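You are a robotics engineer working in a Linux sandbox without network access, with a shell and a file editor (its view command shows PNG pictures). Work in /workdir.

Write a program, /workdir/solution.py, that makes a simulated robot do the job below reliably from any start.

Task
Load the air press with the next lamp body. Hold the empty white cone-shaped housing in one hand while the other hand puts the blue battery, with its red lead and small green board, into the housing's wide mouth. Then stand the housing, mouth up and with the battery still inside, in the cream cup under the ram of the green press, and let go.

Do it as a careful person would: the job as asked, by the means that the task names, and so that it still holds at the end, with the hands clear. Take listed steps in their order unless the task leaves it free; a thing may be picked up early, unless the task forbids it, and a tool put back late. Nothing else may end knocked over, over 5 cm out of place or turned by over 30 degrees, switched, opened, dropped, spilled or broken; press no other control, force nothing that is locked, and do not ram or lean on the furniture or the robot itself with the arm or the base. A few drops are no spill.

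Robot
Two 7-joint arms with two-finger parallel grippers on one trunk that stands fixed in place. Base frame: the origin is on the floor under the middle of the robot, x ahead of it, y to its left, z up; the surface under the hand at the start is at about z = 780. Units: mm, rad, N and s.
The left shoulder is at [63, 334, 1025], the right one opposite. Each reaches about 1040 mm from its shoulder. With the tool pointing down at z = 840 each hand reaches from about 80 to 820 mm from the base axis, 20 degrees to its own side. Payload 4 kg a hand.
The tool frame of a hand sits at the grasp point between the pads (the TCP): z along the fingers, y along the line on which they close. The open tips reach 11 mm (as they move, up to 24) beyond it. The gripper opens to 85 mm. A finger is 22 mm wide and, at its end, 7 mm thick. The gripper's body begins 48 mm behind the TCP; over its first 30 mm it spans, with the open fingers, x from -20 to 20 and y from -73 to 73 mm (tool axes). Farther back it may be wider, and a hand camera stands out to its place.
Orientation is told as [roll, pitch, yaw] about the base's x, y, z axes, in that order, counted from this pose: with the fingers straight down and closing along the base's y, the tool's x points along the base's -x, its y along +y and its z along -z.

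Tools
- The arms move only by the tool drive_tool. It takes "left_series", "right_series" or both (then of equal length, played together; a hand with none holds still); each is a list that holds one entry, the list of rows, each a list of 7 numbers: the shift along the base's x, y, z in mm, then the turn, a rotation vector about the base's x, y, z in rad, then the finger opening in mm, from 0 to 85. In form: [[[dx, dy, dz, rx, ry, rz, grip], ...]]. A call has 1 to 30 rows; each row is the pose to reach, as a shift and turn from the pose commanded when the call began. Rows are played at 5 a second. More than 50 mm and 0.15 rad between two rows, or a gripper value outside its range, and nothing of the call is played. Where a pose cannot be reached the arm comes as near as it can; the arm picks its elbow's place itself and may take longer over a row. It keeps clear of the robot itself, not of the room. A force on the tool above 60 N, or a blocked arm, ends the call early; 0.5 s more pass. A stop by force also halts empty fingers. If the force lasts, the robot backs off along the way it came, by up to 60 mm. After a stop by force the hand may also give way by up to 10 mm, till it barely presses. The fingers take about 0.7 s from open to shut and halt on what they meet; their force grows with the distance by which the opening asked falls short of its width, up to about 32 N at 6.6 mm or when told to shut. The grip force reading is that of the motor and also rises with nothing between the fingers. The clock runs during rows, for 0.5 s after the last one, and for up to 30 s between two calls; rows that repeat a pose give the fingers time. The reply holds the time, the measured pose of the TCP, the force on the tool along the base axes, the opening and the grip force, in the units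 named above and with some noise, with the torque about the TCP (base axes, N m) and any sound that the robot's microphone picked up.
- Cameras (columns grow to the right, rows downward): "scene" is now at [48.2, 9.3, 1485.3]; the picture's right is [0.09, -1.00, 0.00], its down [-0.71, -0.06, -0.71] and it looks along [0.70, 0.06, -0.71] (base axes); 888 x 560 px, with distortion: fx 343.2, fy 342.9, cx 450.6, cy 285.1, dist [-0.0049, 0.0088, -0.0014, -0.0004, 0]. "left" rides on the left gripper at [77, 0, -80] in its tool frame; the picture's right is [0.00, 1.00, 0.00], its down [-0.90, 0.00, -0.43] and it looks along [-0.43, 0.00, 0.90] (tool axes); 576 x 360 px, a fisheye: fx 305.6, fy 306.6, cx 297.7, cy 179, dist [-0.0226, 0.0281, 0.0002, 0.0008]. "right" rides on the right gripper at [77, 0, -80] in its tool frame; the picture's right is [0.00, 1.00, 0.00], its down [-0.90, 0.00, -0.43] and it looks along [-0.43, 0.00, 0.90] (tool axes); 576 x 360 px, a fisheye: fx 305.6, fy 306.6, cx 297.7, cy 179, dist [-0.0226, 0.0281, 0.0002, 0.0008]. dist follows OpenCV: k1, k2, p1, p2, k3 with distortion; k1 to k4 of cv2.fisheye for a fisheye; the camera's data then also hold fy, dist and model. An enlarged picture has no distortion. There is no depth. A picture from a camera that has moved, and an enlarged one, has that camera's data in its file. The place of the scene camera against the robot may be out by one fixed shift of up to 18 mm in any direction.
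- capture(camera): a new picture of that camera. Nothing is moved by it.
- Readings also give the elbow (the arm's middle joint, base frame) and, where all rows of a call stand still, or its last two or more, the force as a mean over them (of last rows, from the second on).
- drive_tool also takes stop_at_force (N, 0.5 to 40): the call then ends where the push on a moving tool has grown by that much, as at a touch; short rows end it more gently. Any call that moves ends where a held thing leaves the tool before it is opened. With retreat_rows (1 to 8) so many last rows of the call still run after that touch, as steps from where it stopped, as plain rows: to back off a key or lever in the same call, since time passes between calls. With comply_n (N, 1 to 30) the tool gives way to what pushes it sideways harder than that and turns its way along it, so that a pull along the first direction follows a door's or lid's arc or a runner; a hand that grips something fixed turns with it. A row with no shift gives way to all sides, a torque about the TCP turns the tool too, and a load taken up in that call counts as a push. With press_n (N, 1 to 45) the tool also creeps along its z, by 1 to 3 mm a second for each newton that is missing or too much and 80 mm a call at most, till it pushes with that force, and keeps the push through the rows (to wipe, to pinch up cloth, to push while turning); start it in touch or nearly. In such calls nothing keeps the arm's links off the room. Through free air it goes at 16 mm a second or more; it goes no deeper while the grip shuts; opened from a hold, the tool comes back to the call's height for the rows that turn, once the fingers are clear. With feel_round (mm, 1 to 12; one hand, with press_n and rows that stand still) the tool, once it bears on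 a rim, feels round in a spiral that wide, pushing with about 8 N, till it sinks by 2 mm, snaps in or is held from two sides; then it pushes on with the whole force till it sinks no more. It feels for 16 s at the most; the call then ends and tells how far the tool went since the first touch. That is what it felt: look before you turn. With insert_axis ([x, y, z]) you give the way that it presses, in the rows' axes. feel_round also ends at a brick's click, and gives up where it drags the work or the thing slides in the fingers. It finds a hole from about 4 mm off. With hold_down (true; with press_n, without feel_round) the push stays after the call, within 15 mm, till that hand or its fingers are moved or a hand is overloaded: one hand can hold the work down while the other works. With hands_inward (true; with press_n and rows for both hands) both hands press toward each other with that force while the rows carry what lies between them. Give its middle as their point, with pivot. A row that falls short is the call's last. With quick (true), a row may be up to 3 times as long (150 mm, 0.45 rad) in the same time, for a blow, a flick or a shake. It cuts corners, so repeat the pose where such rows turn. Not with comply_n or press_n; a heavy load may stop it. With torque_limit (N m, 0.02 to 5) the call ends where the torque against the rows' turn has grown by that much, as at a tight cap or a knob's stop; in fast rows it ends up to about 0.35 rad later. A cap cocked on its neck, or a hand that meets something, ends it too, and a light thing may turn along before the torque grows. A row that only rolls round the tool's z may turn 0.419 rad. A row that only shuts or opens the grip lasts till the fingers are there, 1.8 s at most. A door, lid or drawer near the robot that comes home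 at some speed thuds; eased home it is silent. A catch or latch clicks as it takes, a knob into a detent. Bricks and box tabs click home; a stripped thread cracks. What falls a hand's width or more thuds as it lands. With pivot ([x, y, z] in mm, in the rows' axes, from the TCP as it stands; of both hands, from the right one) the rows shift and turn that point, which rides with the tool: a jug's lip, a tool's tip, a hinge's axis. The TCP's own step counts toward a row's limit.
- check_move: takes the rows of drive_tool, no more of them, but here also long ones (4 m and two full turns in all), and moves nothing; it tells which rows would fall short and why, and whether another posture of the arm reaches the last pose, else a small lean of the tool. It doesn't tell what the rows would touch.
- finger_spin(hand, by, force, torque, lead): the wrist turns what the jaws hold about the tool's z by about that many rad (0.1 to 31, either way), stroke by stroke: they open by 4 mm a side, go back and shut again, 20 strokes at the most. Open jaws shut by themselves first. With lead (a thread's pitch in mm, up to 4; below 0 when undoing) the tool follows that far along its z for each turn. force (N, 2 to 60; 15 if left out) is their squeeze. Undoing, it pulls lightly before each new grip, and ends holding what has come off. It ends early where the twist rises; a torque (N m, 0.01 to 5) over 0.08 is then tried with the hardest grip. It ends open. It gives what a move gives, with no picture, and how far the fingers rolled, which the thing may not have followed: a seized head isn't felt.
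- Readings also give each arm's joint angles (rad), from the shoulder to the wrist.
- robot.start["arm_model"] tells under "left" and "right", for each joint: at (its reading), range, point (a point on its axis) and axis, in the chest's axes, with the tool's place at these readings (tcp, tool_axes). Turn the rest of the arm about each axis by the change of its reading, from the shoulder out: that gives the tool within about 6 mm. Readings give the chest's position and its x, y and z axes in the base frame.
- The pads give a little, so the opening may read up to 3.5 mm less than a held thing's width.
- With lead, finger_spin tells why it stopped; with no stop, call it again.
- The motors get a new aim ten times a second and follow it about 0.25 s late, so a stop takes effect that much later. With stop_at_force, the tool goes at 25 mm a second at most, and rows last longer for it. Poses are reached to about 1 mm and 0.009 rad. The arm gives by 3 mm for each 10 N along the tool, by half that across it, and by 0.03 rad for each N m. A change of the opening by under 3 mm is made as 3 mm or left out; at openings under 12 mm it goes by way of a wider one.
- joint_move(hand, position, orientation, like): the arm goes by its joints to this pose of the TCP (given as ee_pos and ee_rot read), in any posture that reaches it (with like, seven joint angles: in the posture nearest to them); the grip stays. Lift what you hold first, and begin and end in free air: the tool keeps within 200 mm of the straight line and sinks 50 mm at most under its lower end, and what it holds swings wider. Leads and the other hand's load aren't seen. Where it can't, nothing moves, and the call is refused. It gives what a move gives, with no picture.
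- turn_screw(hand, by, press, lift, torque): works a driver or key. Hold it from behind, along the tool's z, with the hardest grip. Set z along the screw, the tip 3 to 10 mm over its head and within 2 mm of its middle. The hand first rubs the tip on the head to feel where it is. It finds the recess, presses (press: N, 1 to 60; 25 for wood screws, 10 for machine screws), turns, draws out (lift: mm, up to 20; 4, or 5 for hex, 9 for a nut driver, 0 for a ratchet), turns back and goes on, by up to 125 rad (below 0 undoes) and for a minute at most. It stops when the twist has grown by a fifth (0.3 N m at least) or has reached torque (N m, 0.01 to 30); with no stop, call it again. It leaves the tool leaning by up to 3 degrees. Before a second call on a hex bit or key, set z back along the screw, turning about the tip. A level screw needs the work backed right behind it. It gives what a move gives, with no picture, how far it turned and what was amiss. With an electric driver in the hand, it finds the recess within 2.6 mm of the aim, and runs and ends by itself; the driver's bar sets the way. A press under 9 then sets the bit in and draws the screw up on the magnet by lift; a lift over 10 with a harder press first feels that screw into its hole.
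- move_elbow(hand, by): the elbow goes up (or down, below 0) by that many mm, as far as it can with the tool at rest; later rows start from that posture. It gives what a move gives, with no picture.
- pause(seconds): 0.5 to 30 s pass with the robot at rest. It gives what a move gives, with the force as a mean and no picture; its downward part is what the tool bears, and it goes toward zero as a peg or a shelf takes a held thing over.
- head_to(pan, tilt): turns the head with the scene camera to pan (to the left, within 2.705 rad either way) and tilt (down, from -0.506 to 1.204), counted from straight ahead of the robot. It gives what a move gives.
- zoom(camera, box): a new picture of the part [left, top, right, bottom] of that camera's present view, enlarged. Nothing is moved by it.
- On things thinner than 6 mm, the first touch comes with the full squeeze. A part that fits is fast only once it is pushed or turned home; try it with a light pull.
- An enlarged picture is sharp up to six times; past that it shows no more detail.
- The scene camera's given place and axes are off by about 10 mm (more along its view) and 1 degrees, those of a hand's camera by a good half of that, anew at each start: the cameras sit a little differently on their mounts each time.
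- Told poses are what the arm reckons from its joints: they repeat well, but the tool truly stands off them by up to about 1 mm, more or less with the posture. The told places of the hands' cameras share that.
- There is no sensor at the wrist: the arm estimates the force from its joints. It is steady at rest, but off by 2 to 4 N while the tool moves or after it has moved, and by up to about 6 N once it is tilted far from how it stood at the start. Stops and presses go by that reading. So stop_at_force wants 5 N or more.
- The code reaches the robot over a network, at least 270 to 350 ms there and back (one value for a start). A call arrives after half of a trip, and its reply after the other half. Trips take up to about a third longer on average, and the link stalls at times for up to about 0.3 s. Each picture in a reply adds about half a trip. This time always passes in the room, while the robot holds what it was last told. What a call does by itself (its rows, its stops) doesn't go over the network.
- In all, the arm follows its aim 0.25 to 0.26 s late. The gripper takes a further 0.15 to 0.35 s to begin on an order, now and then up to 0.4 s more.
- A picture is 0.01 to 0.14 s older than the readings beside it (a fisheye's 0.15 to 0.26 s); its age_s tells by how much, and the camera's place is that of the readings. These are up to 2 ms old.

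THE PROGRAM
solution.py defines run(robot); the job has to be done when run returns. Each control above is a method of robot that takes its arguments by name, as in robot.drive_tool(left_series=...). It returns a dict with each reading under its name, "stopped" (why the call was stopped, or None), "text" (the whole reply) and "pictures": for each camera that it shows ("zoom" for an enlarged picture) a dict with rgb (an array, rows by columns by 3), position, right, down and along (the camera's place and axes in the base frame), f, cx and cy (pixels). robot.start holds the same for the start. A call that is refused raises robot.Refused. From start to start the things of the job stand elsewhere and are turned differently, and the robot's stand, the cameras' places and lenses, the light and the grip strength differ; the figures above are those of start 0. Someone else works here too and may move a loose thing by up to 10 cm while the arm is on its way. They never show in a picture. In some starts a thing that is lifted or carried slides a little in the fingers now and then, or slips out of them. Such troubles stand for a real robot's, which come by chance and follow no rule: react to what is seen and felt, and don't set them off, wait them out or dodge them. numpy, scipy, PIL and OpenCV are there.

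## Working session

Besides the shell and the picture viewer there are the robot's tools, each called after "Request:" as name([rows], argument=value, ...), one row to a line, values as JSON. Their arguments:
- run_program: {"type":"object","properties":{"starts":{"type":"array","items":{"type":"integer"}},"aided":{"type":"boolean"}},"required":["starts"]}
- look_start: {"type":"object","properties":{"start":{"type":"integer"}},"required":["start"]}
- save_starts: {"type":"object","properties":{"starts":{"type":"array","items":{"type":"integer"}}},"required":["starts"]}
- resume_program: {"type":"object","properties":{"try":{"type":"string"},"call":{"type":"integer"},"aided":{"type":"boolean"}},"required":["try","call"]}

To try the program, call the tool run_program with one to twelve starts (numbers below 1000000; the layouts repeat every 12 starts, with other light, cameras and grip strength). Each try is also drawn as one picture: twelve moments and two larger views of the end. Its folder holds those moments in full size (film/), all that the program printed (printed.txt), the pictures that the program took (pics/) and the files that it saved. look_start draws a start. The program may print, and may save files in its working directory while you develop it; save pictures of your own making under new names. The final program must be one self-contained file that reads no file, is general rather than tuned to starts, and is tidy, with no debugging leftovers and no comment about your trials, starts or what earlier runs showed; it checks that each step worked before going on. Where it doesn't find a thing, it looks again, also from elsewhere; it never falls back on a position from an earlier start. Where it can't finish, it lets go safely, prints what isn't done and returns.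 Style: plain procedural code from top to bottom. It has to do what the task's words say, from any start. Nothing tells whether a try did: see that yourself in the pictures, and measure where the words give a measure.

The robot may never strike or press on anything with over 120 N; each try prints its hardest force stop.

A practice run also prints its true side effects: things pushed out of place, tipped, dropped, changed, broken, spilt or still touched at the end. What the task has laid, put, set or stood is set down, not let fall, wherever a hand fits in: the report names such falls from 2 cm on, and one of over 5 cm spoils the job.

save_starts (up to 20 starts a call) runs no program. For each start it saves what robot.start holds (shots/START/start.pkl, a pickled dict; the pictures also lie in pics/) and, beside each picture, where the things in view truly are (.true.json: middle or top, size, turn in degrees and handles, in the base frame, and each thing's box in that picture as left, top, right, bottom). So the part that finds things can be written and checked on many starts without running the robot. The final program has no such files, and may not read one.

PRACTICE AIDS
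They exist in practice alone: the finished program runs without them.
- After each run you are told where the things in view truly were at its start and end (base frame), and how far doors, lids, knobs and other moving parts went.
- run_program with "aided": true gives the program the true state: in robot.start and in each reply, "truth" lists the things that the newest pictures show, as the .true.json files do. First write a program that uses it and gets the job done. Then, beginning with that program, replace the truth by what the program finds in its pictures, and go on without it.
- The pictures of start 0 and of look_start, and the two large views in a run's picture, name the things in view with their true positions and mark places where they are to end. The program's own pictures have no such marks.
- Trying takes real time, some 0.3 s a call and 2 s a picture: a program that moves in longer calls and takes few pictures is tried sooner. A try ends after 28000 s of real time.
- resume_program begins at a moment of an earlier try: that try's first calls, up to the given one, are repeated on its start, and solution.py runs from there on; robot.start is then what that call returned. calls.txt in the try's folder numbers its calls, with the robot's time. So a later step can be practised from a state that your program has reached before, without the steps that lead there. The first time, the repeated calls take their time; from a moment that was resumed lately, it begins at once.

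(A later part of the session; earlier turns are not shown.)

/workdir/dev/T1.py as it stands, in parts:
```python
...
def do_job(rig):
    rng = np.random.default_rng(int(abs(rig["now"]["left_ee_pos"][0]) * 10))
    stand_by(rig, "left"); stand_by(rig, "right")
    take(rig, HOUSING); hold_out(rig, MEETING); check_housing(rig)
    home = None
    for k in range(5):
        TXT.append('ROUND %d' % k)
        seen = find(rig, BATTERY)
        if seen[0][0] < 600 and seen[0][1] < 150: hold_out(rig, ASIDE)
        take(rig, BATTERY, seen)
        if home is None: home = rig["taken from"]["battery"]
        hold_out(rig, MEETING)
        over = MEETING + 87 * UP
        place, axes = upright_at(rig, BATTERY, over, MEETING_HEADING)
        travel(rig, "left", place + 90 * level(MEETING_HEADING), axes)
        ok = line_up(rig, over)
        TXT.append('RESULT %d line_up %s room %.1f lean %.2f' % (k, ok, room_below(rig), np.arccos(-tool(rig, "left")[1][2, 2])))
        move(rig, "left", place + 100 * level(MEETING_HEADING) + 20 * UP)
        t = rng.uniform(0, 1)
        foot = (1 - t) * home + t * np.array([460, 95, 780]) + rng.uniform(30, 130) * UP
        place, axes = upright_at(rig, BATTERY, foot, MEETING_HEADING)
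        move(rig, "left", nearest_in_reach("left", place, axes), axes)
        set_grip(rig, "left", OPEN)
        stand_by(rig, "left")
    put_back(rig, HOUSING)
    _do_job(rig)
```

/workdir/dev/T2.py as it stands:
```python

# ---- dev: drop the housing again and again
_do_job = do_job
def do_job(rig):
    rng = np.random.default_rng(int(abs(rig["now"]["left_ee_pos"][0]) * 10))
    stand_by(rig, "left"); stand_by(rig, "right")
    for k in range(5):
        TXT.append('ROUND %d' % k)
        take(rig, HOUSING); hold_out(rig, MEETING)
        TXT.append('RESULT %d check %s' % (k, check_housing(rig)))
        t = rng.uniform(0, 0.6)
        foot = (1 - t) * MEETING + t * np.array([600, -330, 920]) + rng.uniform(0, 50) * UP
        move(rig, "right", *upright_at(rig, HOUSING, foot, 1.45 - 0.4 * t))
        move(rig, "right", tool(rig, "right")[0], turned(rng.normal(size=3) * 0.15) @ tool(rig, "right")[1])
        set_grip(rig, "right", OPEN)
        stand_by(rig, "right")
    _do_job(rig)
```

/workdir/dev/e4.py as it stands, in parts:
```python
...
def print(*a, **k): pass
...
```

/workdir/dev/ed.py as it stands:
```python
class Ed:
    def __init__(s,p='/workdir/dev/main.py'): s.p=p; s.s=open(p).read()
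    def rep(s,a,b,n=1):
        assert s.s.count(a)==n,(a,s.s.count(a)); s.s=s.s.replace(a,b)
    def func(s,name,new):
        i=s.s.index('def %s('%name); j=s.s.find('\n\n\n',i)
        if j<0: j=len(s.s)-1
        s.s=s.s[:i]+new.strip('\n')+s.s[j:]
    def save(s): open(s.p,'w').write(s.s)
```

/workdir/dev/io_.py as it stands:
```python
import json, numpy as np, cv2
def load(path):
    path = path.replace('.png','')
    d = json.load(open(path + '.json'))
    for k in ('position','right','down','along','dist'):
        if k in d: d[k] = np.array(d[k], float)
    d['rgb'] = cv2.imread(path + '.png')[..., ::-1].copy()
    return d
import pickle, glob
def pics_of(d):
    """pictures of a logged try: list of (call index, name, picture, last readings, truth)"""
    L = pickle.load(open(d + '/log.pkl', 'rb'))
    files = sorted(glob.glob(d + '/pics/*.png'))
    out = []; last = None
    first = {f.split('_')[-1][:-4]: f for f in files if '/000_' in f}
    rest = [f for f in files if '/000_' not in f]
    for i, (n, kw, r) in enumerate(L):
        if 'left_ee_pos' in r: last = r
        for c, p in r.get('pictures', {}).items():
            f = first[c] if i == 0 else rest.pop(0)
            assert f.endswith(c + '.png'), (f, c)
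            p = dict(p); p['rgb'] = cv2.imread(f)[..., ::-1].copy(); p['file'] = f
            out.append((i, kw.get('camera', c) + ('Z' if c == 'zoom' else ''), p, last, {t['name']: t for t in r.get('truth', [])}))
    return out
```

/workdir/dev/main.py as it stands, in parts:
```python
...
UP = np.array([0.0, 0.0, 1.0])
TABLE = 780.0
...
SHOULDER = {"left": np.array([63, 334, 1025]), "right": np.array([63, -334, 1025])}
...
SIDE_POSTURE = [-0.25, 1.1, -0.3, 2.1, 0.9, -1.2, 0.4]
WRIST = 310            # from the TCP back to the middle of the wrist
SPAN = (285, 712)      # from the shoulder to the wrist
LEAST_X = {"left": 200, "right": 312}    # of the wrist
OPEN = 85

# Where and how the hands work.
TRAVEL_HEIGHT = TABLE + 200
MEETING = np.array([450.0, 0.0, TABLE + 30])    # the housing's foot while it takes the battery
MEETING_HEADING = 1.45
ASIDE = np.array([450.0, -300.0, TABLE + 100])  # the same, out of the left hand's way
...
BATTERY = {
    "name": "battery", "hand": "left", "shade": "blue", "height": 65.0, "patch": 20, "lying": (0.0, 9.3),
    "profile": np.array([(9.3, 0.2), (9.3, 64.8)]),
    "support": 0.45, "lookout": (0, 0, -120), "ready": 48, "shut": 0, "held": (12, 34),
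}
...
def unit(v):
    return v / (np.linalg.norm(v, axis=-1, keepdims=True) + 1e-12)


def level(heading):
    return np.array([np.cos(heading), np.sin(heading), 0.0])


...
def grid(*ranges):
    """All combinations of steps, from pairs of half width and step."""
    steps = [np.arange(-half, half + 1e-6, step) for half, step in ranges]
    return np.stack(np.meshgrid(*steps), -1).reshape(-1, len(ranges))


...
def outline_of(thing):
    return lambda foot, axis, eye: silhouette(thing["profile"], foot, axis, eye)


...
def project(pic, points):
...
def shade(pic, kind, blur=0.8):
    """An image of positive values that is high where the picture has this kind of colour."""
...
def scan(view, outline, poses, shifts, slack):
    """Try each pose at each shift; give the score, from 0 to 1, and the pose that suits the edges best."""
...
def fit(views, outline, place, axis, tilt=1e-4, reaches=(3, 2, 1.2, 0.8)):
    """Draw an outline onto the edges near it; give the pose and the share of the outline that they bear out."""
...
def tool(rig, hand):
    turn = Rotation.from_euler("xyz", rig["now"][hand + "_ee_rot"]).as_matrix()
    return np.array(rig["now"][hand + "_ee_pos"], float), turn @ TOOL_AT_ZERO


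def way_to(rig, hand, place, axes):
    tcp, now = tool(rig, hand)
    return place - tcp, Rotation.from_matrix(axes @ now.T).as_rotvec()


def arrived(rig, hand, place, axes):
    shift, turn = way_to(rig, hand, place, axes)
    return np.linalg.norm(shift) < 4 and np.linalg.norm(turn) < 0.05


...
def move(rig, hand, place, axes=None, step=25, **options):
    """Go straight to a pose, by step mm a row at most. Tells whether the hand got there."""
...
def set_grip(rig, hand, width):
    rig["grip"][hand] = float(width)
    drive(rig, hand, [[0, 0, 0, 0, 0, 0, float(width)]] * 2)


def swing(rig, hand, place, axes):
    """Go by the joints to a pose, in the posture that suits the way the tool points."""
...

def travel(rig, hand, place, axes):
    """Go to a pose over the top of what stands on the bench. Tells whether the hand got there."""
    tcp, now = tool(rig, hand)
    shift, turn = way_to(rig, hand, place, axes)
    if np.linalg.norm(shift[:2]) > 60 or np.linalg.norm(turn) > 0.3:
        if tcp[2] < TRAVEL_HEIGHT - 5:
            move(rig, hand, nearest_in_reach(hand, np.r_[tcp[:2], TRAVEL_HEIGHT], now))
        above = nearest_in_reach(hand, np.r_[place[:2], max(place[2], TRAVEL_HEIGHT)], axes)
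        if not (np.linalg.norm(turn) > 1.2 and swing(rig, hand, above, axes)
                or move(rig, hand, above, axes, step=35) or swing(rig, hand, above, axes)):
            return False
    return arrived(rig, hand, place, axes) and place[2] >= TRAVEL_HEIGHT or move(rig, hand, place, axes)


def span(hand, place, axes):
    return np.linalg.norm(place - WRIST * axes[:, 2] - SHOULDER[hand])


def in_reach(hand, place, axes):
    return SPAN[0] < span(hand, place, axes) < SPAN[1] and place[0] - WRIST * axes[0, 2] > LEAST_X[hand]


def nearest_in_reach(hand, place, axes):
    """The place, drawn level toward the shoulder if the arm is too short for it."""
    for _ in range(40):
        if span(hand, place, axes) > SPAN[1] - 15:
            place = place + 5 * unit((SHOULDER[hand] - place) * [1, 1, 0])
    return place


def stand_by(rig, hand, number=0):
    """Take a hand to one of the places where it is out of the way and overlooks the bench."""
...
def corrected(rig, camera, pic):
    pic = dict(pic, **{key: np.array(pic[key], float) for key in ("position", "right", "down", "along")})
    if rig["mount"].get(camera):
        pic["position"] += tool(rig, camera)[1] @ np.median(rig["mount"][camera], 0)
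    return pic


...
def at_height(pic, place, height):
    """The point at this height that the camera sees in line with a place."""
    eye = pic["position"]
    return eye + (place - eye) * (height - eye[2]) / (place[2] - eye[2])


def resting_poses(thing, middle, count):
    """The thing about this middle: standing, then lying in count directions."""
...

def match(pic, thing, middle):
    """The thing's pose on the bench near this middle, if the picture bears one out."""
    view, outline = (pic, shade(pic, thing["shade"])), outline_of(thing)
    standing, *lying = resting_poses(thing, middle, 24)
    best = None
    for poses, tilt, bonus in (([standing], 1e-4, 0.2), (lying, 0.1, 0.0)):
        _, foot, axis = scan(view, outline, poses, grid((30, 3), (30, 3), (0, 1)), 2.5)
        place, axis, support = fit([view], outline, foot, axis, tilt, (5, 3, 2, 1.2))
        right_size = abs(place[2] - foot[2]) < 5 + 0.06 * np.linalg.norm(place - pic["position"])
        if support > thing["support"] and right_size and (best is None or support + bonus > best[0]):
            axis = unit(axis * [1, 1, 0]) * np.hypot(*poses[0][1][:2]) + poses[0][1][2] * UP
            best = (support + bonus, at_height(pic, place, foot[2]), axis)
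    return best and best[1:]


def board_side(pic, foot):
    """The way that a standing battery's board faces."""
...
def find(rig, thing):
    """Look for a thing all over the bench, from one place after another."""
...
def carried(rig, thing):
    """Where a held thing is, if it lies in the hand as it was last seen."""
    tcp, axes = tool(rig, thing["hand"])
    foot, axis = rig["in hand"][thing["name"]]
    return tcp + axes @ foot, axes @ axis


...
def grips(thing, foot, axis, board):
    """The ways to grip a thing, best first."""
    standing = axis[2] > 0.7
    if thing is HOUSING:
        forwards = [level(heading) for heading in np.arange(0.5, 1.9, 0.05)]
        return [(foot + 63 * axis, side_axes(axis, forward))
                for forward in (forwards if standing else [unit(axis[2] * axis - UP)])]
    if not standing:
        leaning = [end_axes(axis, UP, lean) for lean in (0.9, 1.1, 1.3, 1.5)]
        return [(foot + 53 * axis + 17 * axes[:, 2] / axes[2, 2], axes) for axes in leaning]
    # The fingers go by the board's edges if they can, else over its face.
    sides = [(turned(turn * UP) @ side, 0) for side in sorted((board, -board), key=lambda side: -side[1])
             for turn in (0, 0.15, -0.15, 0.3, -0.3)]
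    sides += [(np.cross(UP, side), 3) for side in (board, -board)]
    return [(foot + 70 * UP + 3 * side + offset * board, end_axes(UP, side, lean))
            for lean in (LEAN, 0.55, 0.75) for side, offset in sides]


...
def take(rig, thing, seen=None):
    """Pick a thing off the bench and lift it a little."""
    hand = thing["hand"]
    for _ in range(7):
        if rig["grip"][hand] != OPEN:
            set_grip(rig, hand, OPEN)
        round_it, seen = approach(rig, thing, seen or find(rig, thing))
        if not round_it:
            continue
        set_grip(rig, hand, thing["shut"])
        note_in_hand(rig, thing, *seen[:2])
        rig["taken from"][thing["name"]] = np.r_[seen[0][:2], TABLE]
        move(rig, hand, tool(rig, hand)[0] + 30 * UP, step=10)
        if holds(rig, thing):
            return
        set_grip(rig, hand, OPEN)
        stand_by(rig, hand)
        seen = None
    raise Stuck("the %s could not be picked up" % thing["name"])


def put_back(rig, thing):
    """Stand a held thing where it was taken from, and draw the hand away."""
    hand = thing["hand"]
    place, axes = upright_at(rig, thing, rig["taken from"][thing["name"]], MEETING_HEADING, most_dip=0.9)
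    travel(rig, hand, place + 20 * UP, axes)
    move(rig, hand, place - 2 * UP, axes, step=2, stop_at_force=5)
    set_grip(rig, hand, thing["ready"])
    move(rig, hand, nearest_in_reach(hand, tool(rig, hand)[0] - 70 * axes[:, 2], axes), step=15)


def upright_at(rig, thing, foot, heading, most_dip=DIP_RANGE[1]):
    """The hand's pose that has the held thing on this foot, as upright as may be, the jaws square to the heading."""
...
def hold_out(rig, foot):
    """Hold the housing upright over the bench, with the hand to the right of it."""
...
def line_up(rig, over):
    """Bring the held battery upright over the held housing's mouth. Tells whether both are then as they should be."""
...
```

```bash
cd /workdir; PYTHONPATH=dev python3 - <<'E'
from ed import Ed
e=Ed()
e.rep('''WRIST = 310            # from the TCP back to the middle of the wrist
SPAN = (285, 712)      # from the shoulder to the wrist
LEAST_X = {"left": 200, "right": 312}    # of the wrist
''','''UPPER_ARM, FOREARM, HAND = 420, 314, 310
SPAN = (285, 712)      # from the shoulder to the wrist
MOST_BEND, MOST_ROLL = 1.9, 2.4          # of the wrist
LEAST_X = {"left": 200, "right": 312}    # of the wrist
''')
e.func('travel','''
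def travel(rig, hand, place, axes):
    """Go to a pose over the top of what stands on the bench. Tells whether the hand got there."""
    tcp, now = tool(rig, hand)
    shift, turn = way_to(rig, hand, place, axes)
    if np.linalg.norm(shift[:2]) > 60 or np.linalg.norm(turn) > 0.3:
        if tcp[2] < TRAVEL_HEIGHT - 5:
            move(rig, hand, nearest_in_reach(hand, np.r_[tcp[:2], TRAVEL_HEIGHT], now))
        above = nearest_in_reach(hand, np.r_[place[:2], max(place[2], TRAVEL_HEIGHT)], axes)
        roll = rig["now"][hand + "_joint angles"][6]
        awkward = np.linalg.norm(turn) > 1.2 or max(abs(roll), abs(roll + turn @ now[:, 2])) > MOST_ROLL
        if not (awkward and swing(rig, hand, above, axes)
                or move(rig, hand, above, axes, step=35) or swing(rig, hand, above, axes)):
            return False
    return arrived(rig, hand, place, axes) and place[2] >= TRAVEL_HEIGHT or move(rig, hand, place, axes)
''')
e.func('span','''
def to_wrist(hand, place, axes):
    return place - HAND * axes[:, 2] - SHOULDER[hand]
''')
e.func('in_reach','''
def in_reach(hand, place, axes):
    line = to_wrist(hand, place, axes)
    span = np.linalg.norm(line)
    if not SPAN[0] < span < SPAN[1] or SHOULDER[hand][0] + line[0] < LEAST_X[hand]:
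        return False
    forearm_off_line = np.arccos((FOREARM ** 2 + span ** 2 - UPPER_ARM ** 2) / (2 * FOREARM * span))
    return np.arccos(line @ axes[:, 2] / span) - forearm_off_line < MOST_BEND
''')
e.rep('if span(hand, place, axes) > SPAN[1] - 15:','if np.linalg.norm(to_wrist(hand, place, axes)) > SPAN[1] - 15:')
e.func('match','''
def match(pic, thing, middle):
    """The thing's pose on the bench near this middle, if the picture bears one out."""
    view, outline = (pic, shade(pic, thing["shade"])), outline_of(thing)
    standing, *lying = resting_poses(thing, middle, 24)
    distance = np.linalg.norm(middle - pic["position"])
    best = None
    # From afar the two look more alike, and standing is then the safer guess.
    for poses, swivel, bonus in (([standing], 1e-4, 0.05 + distance / 8000), (lying, 0.3, 0.0)):
        _, foot, axis = scan(view, outline, poses, grid((30, 3), (30, 3), (0, 1)), 2.5)
        place, axis, support = fit([view], outline, foot, axis, [swivel, swivel, 1e-4], (5, 3, 2, 1.2))
        right_size = abs(place[2] - foot[2]) < 12 + 0.05 * distance
        if support > thing["support"] and right_size and (best is None or support + bonus > best[0]):
            best = (support + bonus, at_height(pic, place, foot[2]), axis)
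    return best and best[1:]
''')
e.rep('for lean in (0.9, 1.1, 1.3, 1.5)]','for lean in (0.9, 1.1, 1.3, 1.5, 1.8, 2.1)]')
e.rep('''rig["taken from"][thing["name"]] = np.r_[seen[0][:2], TABLE]''','''rig["taken from"].setdefault(thing["name"], np.r_[seen[0][:2], TABLE])''')
e.func('put_back','''
def take_battery(rig):
    """Pick up the battery. If it lies too far off to be gripped from its top end, first lay it nearer."""
    seen = find(rig, BATTERY)
    if seen[0][0] < 600 and seen[0][1] < 150:
        hold_out(rig, ASIDE)
    take(rig, BATTERY, seen)
    tcp, axes = tool(rig, "left")
    if carried(rig, BATTERY)[1] @ axes[:, 2] > 0:
        nearer = tcp + 160 * unit((SHOULDER["left"] - tcp) * [1, 1, 0])
        move(rig, "left", nearer)
        move(rig, "left", nearer - LIFT * UP, step=3, stop_at_force=6)
        set_grip(rig, "left", BATTERY["ready"])
        stand_by(rig, "left")
        take(rig, BATTERY)


def put_back(rig, thing):
    """Stand a held thing where it was first taken from, or else nearer, and draw the hand away."""
    hand = thing["hand"]
    for nearer in (0, 80):
        foot = rig["taken from"][thing["name"]] - [nearer, 0, 0]
        place, axes = upright_at(rig, thing, foot, MEETING_HEADING, most_dip=0.9)
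        if travel(rig, hand, place + 20 * UP, axes):
            move(rig, hand, place - 2 * UP, axes, step=2, stop_at_force=5)
        if carried(rig, thing)[0][2] < TABLE + 12:
            set_grip(rig, hand, thing["ready"])
            move(rig, hand, nearest_in_reach(hand, tool(rig, hand)[0] - 70 * axes[:, 2], axes), step=15)
            return
''')
e.rep('tool(rig, hand)[0] + 30 * UP, step=10)','tool(rig, hand)[0] + LIFT * UP, step=10)')
e.rep('''TRAVEL_HEIGHT = TABLE + 200
''','''LIFT = 30
TRAVEL_HEIGHT = TABLE + 200
''')
e.rep('''    travel(rig, "left", place + 90 * level(MEETING_HEADING), axes)
    if line_up(rig, over):
''','''    if travel(rig, "left", place + 90 * level(MEETING_HEADING), axes) and line_up(rig, over):
''')
e.rep('''                seen = find(rig, BATTERY)
                if seen[0][0] < 600 and seen[0][1] < 150:
                    hold_out(rig, ASIDE)
                take(rig, BATTERY, seen)
''','''                take_battery(rig)
''')
e.rep('''                put_back(rig, thing)
                stand_by(rig, thing["hand"])
''','''                put_back(rig, thing)
            stand_by(rig, thing["hand"])
''')
e.save()
s=open('dev/T1.py').read()
s=s.replace('''        seen = find(rig, BATTERY)
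        if seen[0][0] < 600 and seen[0][1] < 150: hold_out(rig, ASIDE)
        take(rig, BATTERY, seen)
''','''        take_battery(rig)
''')
open('dev/T1.py','w').write(s)
E
cat > dev/t15.py <<'E'
import sys,glob; sys.path.insert(0,'dev')
import numpy as np, main as M, main_v3 as O, pickle
from io_ import pics_of
from multiprocessing import Pool
def one(d):
    out=[]
    for i,c,p,l,t in pics_of(d):
        if not c.endswith('Z'): continue
        cam=c[:-1]
        p=M.corrected({'mount':{}},'x',p)
        for thing,key,cams in ((M.BATTERY,'battery',('scene','left')),(M.HOUSING,'fitted housing',('scene','right'))):
            if cam not in cams or key not in t: continue
            T=t[key]; ctr=np.array(T['centre'],float)
            if ctr[2]>(814 if key=='battery' else 817.5): continue
            uv=M.project(p,ctr); h,w=p['rgb'].shape[:2]
            if np.abs(uv/[w,h]-0.5).max()>0.3: continue
            mid=M.at_height(p,ctr,780+thing['height']/2)
            r=[]
            for K in (O,M):
                m=K.match(p,getattr(K,'BATTERY' if key=='battery' else 'HOUSING'),mid)
                r.append(None if m is None else (m[1][2]>0.7, np.linalg.norm((m[0]+m[1]*thing['height']/2-ctr)[:2])))
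            out.append((d,i,cam,key,T.get('tilt',0)<30,r))
    return out
if __name__=='__main__':
    ds=sum([glob.glob(g) for g in sys.argv[1:]],[])
    R=sum(Pool(8).map(one,ds),[])
    from collections import defaultdict
    S=defaultdict(list)
    for d,i,cam,key,st,r in R:
        S[(cam,key,st)].append(r)
        if r[1] is None or r[1][0]!=st: print(d,i,cam,key,st,r)
    for k,v in S.items():
        print(k,len(v),[('none',sum(x[j] is None for x in v),'wrong',sum(x[j] is not None and x[j][0]!=k[2] for x in v),'err',np.percentile([x[j][1] for x in v if x[j] is not None and x[j][0]==k[2]] or [0],[50,100]).round(1)) for j in (0,1)])
E
nproc; time python3 dev/t15.py 'runs/011*' 'runs/012*' 'runs/009*'
```

```text
2
runs/012_start42 96 left battery True [(np.False_, np.float64(28.675923087487178)), (np.False_, np.float64(28.440452525716385))]
runs/012_start43 56 scene battery False [(np.True_, np.float64(43.45196469131821)), (np.True_, np.float64(43.452012082812836))]
runs/012_start43 97 scene battery False [(np.True_, np.float64(30.98616216087363)), (np.True_, np.float64(30.98614566668533))]
runs/012_start43 200 scene battery False [None, None]
runs/012_start43 220 left battery False [(np.True_, np.float64(17.621482732513453)), (np.True_, np.float64(17.62140187402105))]
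runs/009_start24 26 right fitted housing True [None, None]
runs/009_start31 26 right fitted housing True [None, None]
runs/009_start29 26 right fitted housing True [None, None]
runs/009_start28 23 right fitted housing True [None, None]
runs/009_start28 26 right fitted housing True [None, None]
runs/009_start20 23 right fitted housing True [None, None]
('scene', 'fitted housing', True) 26 [('none', 0, 'wrong', np.int64(0), 'err', array([20.5, 34. ])), ('none', 0, 'wrong', np.int64(0), 'err', array([20.5, 34. ]))]
('right', 'fitted housing', True) 51 [('none', 6, 'wrong', np.int64(0), 'err', array([ 8. , 13.1])), ('none', 6, 'wrong', np.int64(0), 'err', array([ 8. , 13.1]))]
('scene', 'battery', True) 18 [('none', 0, 'wrong', np.int64(0), 'err', array([20.6, 36.2])), ('none', 0, 'wrong', np.int64(0), 'err', array([20.6, 36.2]))]
('left', 'battery', True) 60 [('none', 0, 'wrong', np.int64(1), 'err', array([4. , 8.9])), ('none', 0, 'wrong', np.int64(1), 'err', array([4. , 8.9]))]
('scene', 'battery', False) 14 [('none', 1, 'wrong', np.int64(2), 'err', array([18.1, 28.3])), ('none', 1, 'wrong', np.int64(2), 'err', array([20.8, 28.9]))]
('left', 'battery', False) 99 [('none', 15, 'wrong', np.int64(3), 'err', array([4.3, 9.3])), ('none', 0, 'wrong', np.int64(1), 'err', array([4. , 6.2]))]
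real	1m13.100s
user	2m20.386s
sys	0m1.895s
```

```bash
cd /workdir; grep -n 'fit#96\|sight#96' runs/012_start42/log.txt | cut -c1-200; grep -n 'fit#220\|sight#220' runs/012_start43/log.txt | cut -c1-200; python3 - <<'E'
import sys; sys.path.insert(0,'dev')
from io_ import pics_of
import cv2, numpy as np
ims=[]
for d,k in (('runs/012_start42',96),('runs/012_start43',220)):
    for i,c,p,l,t in pics_of(d):
        if i==k: ims.append(cv2.resize(p['rgb'],(400,400))); print(t['battery'])
cv2.imwrite('dev/o.png',np.hstack(ims)[...,::-1])
E
```

```text
120:      fit#96 ([654.1 142.3 779.9], [-0.000 -0.000 1.000], 0.80)
121:      fit#96 ([717.7 137.5 775.9], [-0.995 0.085 0.055], 0.57)
122:sight#96 (left, battery, ([655.3 143.7 780.0], [0.000 0.000 1.000], [-0.990 0.141 0.000])) -> ([654.0 142.3 780.0], [0.000 0.000 1.000], [-0.996 0.091 0.000])
277:      fit#220 ([526.6 53.8 788.1], [0.000 -0.000 1.000], 0.62)
278:      fit#220 ([514.0 3.6 797.9], [0.233 0.954 0.186], 0.82)
279:sight#220 (left, battery, ([515.5 3.8 780.0], [0.000 0.000 1.000], [0.170 0.985 0.000])) -> ([526.0 50.5 780.0], [0.000 0.000 1.000], [0.469 -0.883 0.000])
{'name': 'battery', 'centre': [653.0, 141.0, 812.0], 'size': [18.0, 18.0, 65.0], 'yaw': 149.0, 'tilt': 0, 'foot_top_z': [780.0, 845.0]}
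{'name': 'battery', 'centre': [518.0, 27.0, 789.0], 'size': [18.0, 18.0, 65.0], 'yaw': -14.0, 'tilt': 90, 'foot_top_z': [776.0, 802.0]}
```

View /workdir/dev/o.png

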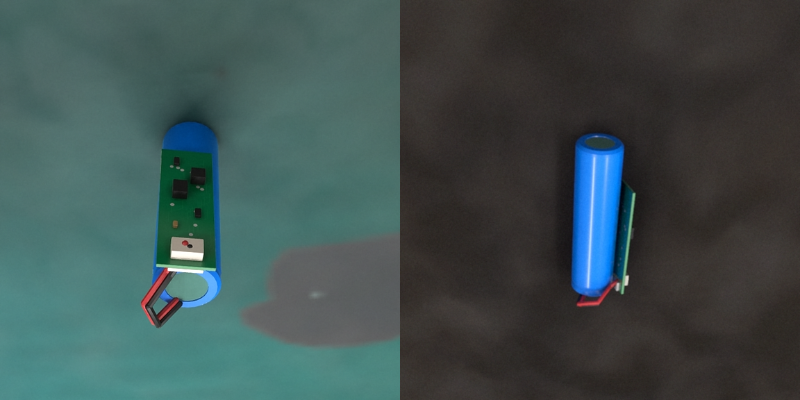

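```bash
cd /workdir; python3 - <<'E'
import sys; sys.path.insert(0,'dev')
from io_ import pics_of
import cv2, numpy as np, main as M
f=M.fit
def g(*a,**k):
    r=f(*a,**k); print('  from',a[2].round(0),a[3].round(2),'->',r[0].round(1),r[1].round(2),round(r[2],2)); return r
M.fit=g
for d,k in (('runs/012_start42',96),('runs/012_start43',220)):
    for i,c,p,l,t in pics_of(d):
        if i==k:
            p=M.corrected({'mount':{}},'x',p); ctr=np.array(t['battery']['centre']); print(p['position'])
            for dx in ([0,0,0],[1.3,1.1,0],[-5,4,0]): print(M.match(p,M.BATTERY,M.at_height(p,ctr,812.5)+dx))
E
```

```text
[535.3 159.1 950.3]
  from [638. 144. 780.] [0. 0. 1.] -> [661.9 140.9 758.5] [-0. -0.  1.] 0.58
  from [711. 127. 789.] [-0.97  0.26  0.  ] -> [712.5 129.5 789.5] [-0.97  0.23  0.  ] 0.5
(array([712.78264905, 129.43409671, 789.3       ]), array([-9.73956180e-01,  2.26736320e-01,  5.54810962e-08]))
  from [657. 142. 780.] [0. 0. 1.] -> [664.6 140.5 768.6] [-0. -0.  1.] 0.8
  from [648. 142. 789.] [1. 0. 0.] -> [647.3 142.2 791.5] [ 1.   -0.09 -0.  ] 0.57
(array([656.52332113, 141.62370665, 780.        ]), array([-5.44250490e-06, -1.72694858e-05,  1.00000000e+00]))
  from [660. 142. 780.] [0. 0. 1.] -> [664.6 140.5 768.6] [-0. -0.  1.] 0.81
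  from [645. 142. 789.] [1. 0. 0.] -> [647.5 142.2 791.3] [ 1.   -0.09 -0.  ] 0.58
(array([656.5401852 , 141.62194312, 780.        ]), array([-5.43057450e-06, -1.75798738e-05,  1.00000000e+00]))
[ 540.1  144.1 1012.3]
  from [520.  45. 780.] [0. 0. 1.] -> [520.2  47.2 786.1] [ 0. -0.  1.] 0.63
  from [506.  -4. 789.] [0.26 0.97 0.  ] -> [506.9  -4.6 786.5] [0.24 0.97 0.  ] 0.61
(array([519.68686287,  44.54055721, 780.        ]), array([ 6.22644293e-06, -3.09826374e-06,  1.00000000e+00]))
  from [522.  52. 780.] [0. 0. 1.] -> [521.3  51.8 783.3] [ 0. -0.  1.] 0.64
  from [507.  -3. 789.] [0.26 0.97 0.  ] -> [ 5.083e+02 -5.000e-01  7.985e+02] [0.24 0.97 0.  ] 0.75
(array([506.91999637,  -6.71161739, 789.3       ]), array([2.36896836e-01, 9.71534811e-01, 5.25669230e-07]))
  from [521.  52. 780.] [0. 0. 1.] -> [521.4  51.9 783.7] [ 0. -0.  1.] 0.63
  from [507.  -3. 789.] [0.26 0.97 0.  ] -> [5.087e+02 3.000e-01 8.009e+02] [ 0.23  0.97 -0.  ] 0.82
(array([506.93586164,  -7.61392125, 789.3       ]), array([ 2.33224856e-01,  9.72422833e-01, -4.97021665e-08]))
```

```bash
cd /workdir; cat dev/main.py dev/logw.py dev/T2.py > solution.py; python3 -c "import ast;ast.parse(open('solution.py').read())"
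```

```text
(no output)
```

Request:
run_program(starts=[42,43,44], aided=true)

```text
start 42: the program ran to its end; ended at 321 s after 174 calls; force stops 0; side effects: fitted was dropped, not set down; picture: runs/013_start42/film.png
truly, at the start (base frame, mm): fitted housing middle [480.0, -50.0, 816.0], turned -90.0 degrees; battery middle [650.0, 150.0, 812.0], turned -90.0 degrees; press nest top [726.0, -296.0, 871.0], turned -78.0 degrees; press ram middle [726.0, -296.0, 1079.0], slid to 0.0 (shut 0.0, open 105.0); driver board middle [650.0, 138.0, 834.0], turned to 0.0 degrees (shut 0.0, open 170.0); green press button middle [646.0, -191.0, 857.0], slid to -0.0 (shut 0.0, open 5.0); thin nylon block middle [655.0, -278.0, 840.0], turned -78.0 degrees
truly, at the end (base frame, mm): fitted housing middle [500.0, -98.0, 816.0], turned -116.0 degrees; battery middle [650.0, 150.0, 812.0], turned -90.0 degrees; press nest top [726.0, -296.0, 871.0], turned -78.0 degrees; thin nylon block middle [655.0, -278.0, 840.0], turned -78.0 degrees; green press button middle [646.0, -191.0, 857.0], slid to -0.0 (shut 0.0, open 5.0); press ram middle [726.0, -296.0, 1079.0], slid to 0.0 (shut 0.0, open 105.0); air hose middle [783.0, -266.0, 913.0]; driver board middle [650.0, 138.0, 834.0], turned to 0.0 degrees (shut 0.0, open 170.0); thick nylon block middle [783.0, -266.0, 848.0], turned -78.0 degrees
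truly, parts that move: press ram slides from 0 (shut) to 105 (open) mm: 0 at the start, 0 to 0 on the way, 0 at the end; driver board turns from 0 (shut) to 170 (open) degrees: 0 at the start, 0 to 0 on the way, 0 at the end; green press button slides from 0 (shut) to 5 (open) mm: -0 at the start, -0 to -0 on the way, -0 at the end; battery lead turns from 0 (shut) to 110 (open) degrees: 0.2 at the start, 0.2 to 0.2 on the way, 0.2 at the end; battery lead turns from 0 (shut) to 110 (open) degrees: 0.3 at the start, 0.3 to 0.3 on the way, 0.3 at the end; battery lead turns from 0 (shut) to 110 (open) degrees: -0 at the start, -0 to -0 on the way, -0 at the end; battery lead turns from 0 (shut) to 110 (open) degrees: 0 at the start, 0 to 0 on the way, 0 at the end; red air valve lever turns from 0 (shut) to 90 (open) degrees: 0 at the start, 0 to 0 on the way, 0 at the end
Not done: the loaded housing does not stand in the press, as the housing could not be picked up.

start 43: the program ran to its end; ended at 423 s after 222 calls; force stops 0; side effects: none; picture: runs/013_start43/film.png
truly, at the start (base frame, mm): fitted housing middle [530.0, -150.0, 816.0], turned -90.0 degrees; battery middle [700.0, 50.0, 812.0], turned -90.0 degrees; press nest top [776.0, -396.0, 871.0], turned -78.0 degrees; green press button middle [696.0, -291.0, 857.0], slid to -0.0 (shut 0.0, open 5.0); press ram middle [776.0, -396.0, 1079.0], slid to 0.0 (shut 0.0, open 105.0); thin nylon block middle [705.0, -378.0, 840.0], turned -78.0 degrees; air hose middle [833.0, -366.0, 913.0]; thick nylon block middle [833.0, -366.0, 848.0], turned -78.0 degrees
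truly, at the end (base frame, mm): fitted housing middle [776.0, -396.0, 907.0], turned 31.0 degrees; battery middle [780.0, -388.0, 908.0], turned -157.0 degrees; press nest top [776.0, -396.0, 871.0], turned -78.0 degrees; battery lead middle [777.0, -386.0, 949.0], turned to -0.6 degrees (shut 0.0, open 110.0); driver board middle [772.0, -387.0, 931.0], turned to -3.3 degrees (shut 0.0, open 170.0); battery lead middle [787.0, -384.0, 948.0], turned to -1.8 degrees (shut 0.0, open 110.0); battery lead middle [794.0, -380.0, 945.0], turned to -5.8 degrees (shut 0.0, open 110.0); battery lead middle [793.0, -377.0, 940.0], turned to 0.1 degrees (shut 0.0, open 110.0); press ram middle [776.0, -396.0, 1079.0], slid to 0.0 (shut 0.0, open 105.0); thin nylon block middle [705.0, -378.0, 840.0], turned -78.0 degrees; green press button middle [696.0, -291.0, 857.0], slid to -0.0 (shut 0.0, open 5.0); air hose middle [833.0, -366.0, 913.0]; thick nylon block middle [833.0, -366.0, 848.0], turned -78.0 degrees; red air valve lever middle [905.0, -630.0, 885.0], turned to 0.0 degrees (shut 0.0, open 90.0)
truly, parts that move: green press button slides from 0 (shut) to 5 (open) mm: -0 at the start, -0 to -0 on the way, -0 at the end; press ram slides from 0 (shut) to 105 (open) mm: 0 at the start, 0 to 0 on the way, 0 at the end; driver board turns from 0 (shut) to 170 (open) degrees: 0 at the start, -3.6 to 0.4 on the way, -3.3 at the end; battery lead turns from 0 (shut) to 110 (open) degrees: 0.3 at the start, 0.3 to 0.3 on the way, 0.3 at the end; battery lead turns from 0 (shut) to 110 (open) degrees: 0.3 at the start, 0.3 to 0.3 on the way, 0.3 at the end; battery lead turns from 0 (shut) to 110 (open) degrees: 0.2 at the start, 0.2 to 0.2 on the way, 0.2 at the end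; battery lead turns from 0 (shut) to 110 (open) degrees: -0 at the start, -0 to -0 on the way, -0 at the end; battery lead turns from 0 (shut) to 110 (open) degrees: 0 at the start, 0 to 0 on the way, 0 at the end
The housing stands in the cup of the press with the battery inside.

start 44: the program ran to its end; ended at 365 s after 209 calls; force stops 0; side effects: fitted was dropped, not set down; picture: runs/013_start44/film.png
truly, at the start (base frame, mm): fitted housing middle [580.0, 0.0, 816.0], turned -90.0 degrees; battery middle [750.0, 200.0, 812.0], turned -90.0 degrees; press nest top [826.0, -246.0, 871.0], turned -78.0 degrees; driver board middle [750.0, 188.0, 834.0], turned to 0.0 degrees (shut 0.0, open 170.0)
truly, at the end (base frame, mm): fitted housing middle [826.0, -246.0, 907.0], turned 65.0 degrees; battery middle [822.0, -249.0, 909.0], turned -163.0 degrees; press nest top [826.0, -246.0, 871.0], turned -78.0 degrees; battery lead middle [808.0, -260.0, 945.0], turned to -0.4 degrees (shut 0.0, open 110.0); driver board middle [808.0, -255.0, 928.0], turned to -2.5 degrees (shut 0.0, open 170.0); battery lead middle [817.0, -261.0, 948.0], turned to 0.1 degrees (shut 0.0, open 110.0); battery lead middle [826.0, -258.0, 948.0], turned to -2.1 degrees (shut 0.0, open 110.0); battery lead middle [827.0, -253.0, 945.0], turned to -0.1 degrees (shut 0.0, open 110.0); thin nylon block middle [755.0, -228.0, 840.0], turned -78.0 degrees; press ram middle [826.0, -246.0, 1079.0], slid to 0.0 (shut 0.0, open 105.0); green press button middle [746.0, -141.0, 857.0], slid to -0.0 (shut 0.0, open 5.0); air hose middle [883.0, -216.0, 913.0]; thick nylon block middle [883.0, -216.0, 848.0], turned -78.0 degrees; red air valve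 lever middle [955.0, -480.0, 885.0], turned to 0.0 degrees (shut 0.0, open 90.0)
truly, parts that move: driver board turns from 0 (shut) to 170 (open) degrees: 0 at the start, -2.5 to 0.1 on the way, -2.5 at the end; green press button slides from 0 (shut) to 5 (open) mm: -0 at the start, -0 to -0 on the way, -0 at the end; press ram slides from 0 (shut) to 105 (open) mm: 0 at the start, 0 to 0 on the way, 0 at the end; battery lead turns from 0 (shut) to 110 (open) degrees: 0.2 at the start, 0.2 to 0.2 on the way, 0.2 at the end; battery lead turns from 0 (shut) to 110 (open) degrees: 0.3 at the start, 0.3 to 0.3 on the way, 0.3 at the end; battery lead turns from 0 (shut) to 110 (open) degrees: -0 at the start, -0 to -0 on the way, -0 at the end; battery lead turns from 0 (shut) to 110 (open) degrees: 0 at the start, 0 to 0 on the way, 0 at the end; red air valve lever turns from 0 (shut) to 90 (open) degrees: 0 at the start, 0 to 0 on the way, 0 at the end
The housing stands in the cup of the press with the battery inside.
```

```bash
cd /workdir; python3 dev/summ.py 'runs/013*'; for s in 42 43 44; do echo == $s; grep -v '^      fit' runs/013_start$s/log.txt | awk '/ROUND/{print prev} {if ($0 ~ /^  #/) prev=$0} /ROUND|RESULT|put_back|approach.*False|short/' | cut -c1-230 | sed 's/F\[[^]]*\]//; s/b\[.*//' | head -42; done
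```

```text
013_start42 w62.1-62.7 apprF#151 apprF#154 apprF#157 apprF#160 apprF#163 apprF#166 apprF#169 | 501.7 -99.1 780.0 room [] 
013_start43 w61.1-62.8  | 439.7 1.1 791.8 701.1 50.2 780.0 room ['77.35'] 
013_start44 w61.6-63.1 stop#203 | 543.2 -207.0 791.8 749.9 199.4 780.0 room ['76.85'] 
== 42
  #2 23s joint right [465.4, -299.9, 1000.3] w85.1 g0.0  q-0.6 0.4 0.0 2.2 1.9 -1.2 -0.6   | f[480.0, -50.0, 816.0] t0 
ROUND 0
RESULT 0 check True
  #25 56s drive right [465.3, -300.2, 1000.0] w85.1 g0.1  q-0.7 0.4 -0.0 2.2 1.9 -1.2 -0.6   | f[465.0, -26.0, 802.0] t74 
ROUND 1
RESULT 1 check True
  #52 107s drive right [463.9, -299.6, 1000.0] w85.1 g0.0  q-0.1 0.5 0.8 2.2 1.8 -1.5 -0.5   | f[492.0, -211.0, 802.0] t74 
ROUND 2
RESULT 2 check True
  #79 172s drive right [464.1, -300.8, 1000.2] w85.1 g0.2  q-0.1 0.4 0.7 2.2 1.8 -1.5 -0.5   | f[497.0, -145.0, 802.0] t74 
ROUND 3
RESULT 3 check True
  #103 222s drive right [521.8, -154.1, 944.3] w62.1 g16.8  q-3.1 -1.0 -2.5 2.1 1.4 -2.0 -0.1  ['right hand out of reach, approached as far as the arm can: row 2 (row 2: joint 1, 6 at its end (1 is at the shoulde
  #106 227s drive right [465.8, -301.1, 1000.0] w85.1 g0.0  q-3.1 -0.7 -2.0 2.2 1.8 -1.8 -0.4   | f[495.0, -101.0, 802.0] t74 
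ROUND 4
RESULT 4 check True
  #149 298s drive right [460.7, -178.1, 948.0] w85.1 g0.1  q-3.1 -1.0 -2.3 2.4 1.6 -2.1 0.0  ['right hand out of reach, approached as far as the arm can: row 2 (row 2: joint 1, 6 at its end (1 is at the shoulder)
approach#151 (housing, ([499.4 -100.2 780.0], [-0.000 -0.000 1.000], None)) -> (False, ([501.6 -99.5 780.0], [-0.000 -0.000 1.000], None))
  #152 301s drive right [460.5, -176.9, 940.5] w85.1 g0.1  q-3.1 -1.0 -2.3 2.4 1.6 -2.1 0.0  ['right hand out of reach, approached as far as the arm can: row 1 (row 1: joint 1, 6 at its end (1 is at the shoulder)
approach#154 (housing, ([501.6 -99.5 780.0], [-0.000 -0.000 1.000], None)) -> (False, ([501.5 -99.7 780.0], [-0.000 -0.000 1.000], None))
  #155 304s drive right [461.7, -177.0, 932.7] w85.1 g0.1  q-3.1 -1.0 -2.3 2.4 1.6 -2.1 0.0  ['right hand out of reach, approached as far as the arm can: row 1 (row 1: joint 1, 6 at its end (1 is at the shoulder)
approach#157 (housing, ([501.5 -99.7 780.0], [-0.000 -0.000 1.000], None)) -> (False, ([501.6 -99.5 780.0], [-0.000 -0.000 1.000], None))
  #158 307s drive right [461.7, -175.7, 928.8] w85.1 g0.1  q-3.1 -1.0 -2.3 2.4 1.5 -2.1 0.0  ['right hand out of reach, approached as far as the arm can: row 1 (row 1: joint 1, 6 at its end (1 is at the shoulder)
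approach#160 (housing, ([501.6 -99.5 780.0], [-0.000 -0.000 1.000], None)) -> (False, ([501.6 -99.4 780.0], [-0.000 -0.000 1.000], None))
  #161 310s drive right [462.5, -176.0, 925.8] w85.1 g0.1  q-3.1 -1.0 -2.3 2.4 1.5 -2.1 0.0  ['right hand out of reach, approached as far as the arm can: row 1 (row 1: joint 1, 6 at its end (1 is at the shoulder)
approach#163 (housing, ([501.6 -99.4 780.0], [-0.000 -0.000 1.000], None)) -> (False, ([501.7 -99.3 780.0], [-0.000 -0.000 1.000], None))
  #164 313s drive right [462.7, -174.9, 923.2] w85.1 g0.1  q-3.1 -1.0 -2.4 2.4 1.5 -2.1 0.0  ['right hand out of reach, approached as far as the arm can: row 1 (row 1: joint 1, 6 at its end (1 is at the shoulder)
approach#166 (housing, ([501.7 -99.3 780.0], [-0.000 -0.000 1.000], None)) -> (False, ([501.7 -98.9 780.0], [-0.000 -0.000 1.000], None))
  #167 316s drive right [462.5, -175.0, 920.9] w85.1 g0.0  q-3.1 -1.1 -2.4 2.4 1.5 -2.1 0.1  ['right hand out of reach, approached as far as the arm can: row 1 (row 1: joint 1, 6 at its end (1 is at the shoulder)
approach#169 (housing, ([501.7 -98.9 780.0], [-0.000 -0.000 1.000], None)) -> (False, ([501.7 -99.1 780.0], [-0.000 -0.000 1.000], None))
== 43
  #2 22s joint right [465.3, -300.5, 999.8] w85.3 g0.1  q-0.6 0.4 0.0 2.2 1.9 -1.2 -0.6   | f[530.0, -150.0, 816.0] t0 
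ROUND 0
RESULT 0 check True
  #25 54s drive right [465.8, -300.9, 999.7] w85.3 g0.1  q-0.7 0.4 -0.0 2.2 1.9 -1.2 -0.6   | f[433.0, -29.0, 802.0] t74 
ROUND 1
  #42 96s drive right [612.7, -1.4, 979.7] w61.9 g23.6  q0.5 0.7 -0.1 1.0 -3.1 -1.2 -3.1  ['right hand out of reach, approached as far as the arm can: row 22 (row 22: joint 5, 7 at its end (1 is at the shoulder); s
  #43 97s drive right [615.4, -2.8, 980.7] w61.9 g23.7  q0.4 0.6 -0.2 1.4 -3.1 -0.8 -3.1  ['right hand out of reach, approached as far as the arm can: row 3 (row 3: joint 5, 7 at its end (1 is at the shoulder); sh
RESULT 1 check True
  #52 124s joint right [465.0, -299.7, 999.7] w85.3 g0.0  q-0.7 0.4 0.0 2.2 1.9 -1.2 -0.6   | f[457.0, -96.0, 802.0] t74 
ROUND 2
RESULT 2 check True
  #79 181s drive right [465.5, -300.6, 1000.3] w85.3 g0.0  q-0.0 0.5 0.8 2.2 1.8 -1.6 -0.5   | f[472.0, -64.0, 802.0] t74 
ROUND 3
  #96 221s drive right [611.4, -3.4, 979.7] w61.1 g19.4  q0.5 0.7 -0.1 1.0 -3.1 -1.2 -3.1  ['right hand out of reach, approached as far as the arm can: row 16 (row 16: joint 5, 7 at its end (1 is at the shoulder)
  #97 223s drive right [614.3, -4.9, 980.8] w61.1 g19.7  q0.4 0.6 -0.2 1.4 -3.1 -0.8 -3.1  ['right hand out of reach, approached as far as the arm can: row 3 (row 3: joint 5, 7 at its end (1 is at the shoulder); s
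RESULT 3 check True
  #106 238s drive right [464.9, -300.0, 999.6] w85.3 g0.0  q-1.5 1.2 -1.7 2.2 -2.5 -0.5 -2.4   | f[539.0, -189.0, 816.0] t0 
ROUND 4
RESULT 4 check True
  #157 343s drive right [607.8, 1.0, 979.2] w61.5 g23.2  q0.5 0.7 -0.1 1.0 -3.1 -1.2 -3.1  ['right hand out of reach, approached as far as the arm can: row 20 (row 20: joint 5, 7 at its end (1 is at the shoulder);
  #158 344s drive right [611.4, -1.5, 980.9] w61.5 g23.4  q0.4 0.6 -0.2 1.4 -3.1 -0.8 -3.1  ['right hand out of reach, approached as far as the arm can: row 3 (row 3: joint 5, 7 at its end (1 is at the shoulder); s
== 44
  #2 23s joint right [465.2, -300.2, 1000.1] w85.2 g0.0  q-0.6 0.4 0.0 2.2 1.9 -1.2 -0.6   | f[580.0, 0.0, 816.0] t0 
ROUND 0
RESULT 0 check True
  #25 56s drive right [464.8, -300.3, 1000.3] w85.2 g0.0  q-0.6 0.4 0.1 2.2 1.9 -1.2 -0.6   | f[459.0, -29.0, 816.0] t0 
ROUND 1
RESULT 1 check True
  #48 88s drive right [464.4, -300.9, 1000.3] w85.2 g0.0  q-0.7 0.4 0.0 2.2 1.9 -1.2 -0.6   | f[458.0, 43.0, 802.0] t74 
ROUND 2
RESULT 2 check True
  #74 135s drive right [465.2, -300.3, 999.8] w84.8 g0.1  q-1.5 0.8 -1.3 2.2 2.5 -0.5 -1.2   | f[535.0, -171.0, 816.0] t0 
ROUND 3
RESULT 3 check True
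  #97 168s drive right [464.3, -300.6, 1000.3] w85.2 g0.1  q-1.5 0.8 -1.2 2.2 2.4 -0.6 -1.1   | f[437.0, -85.0, 802.0] t74 
ROUND 4
RESULT 4 check True
```

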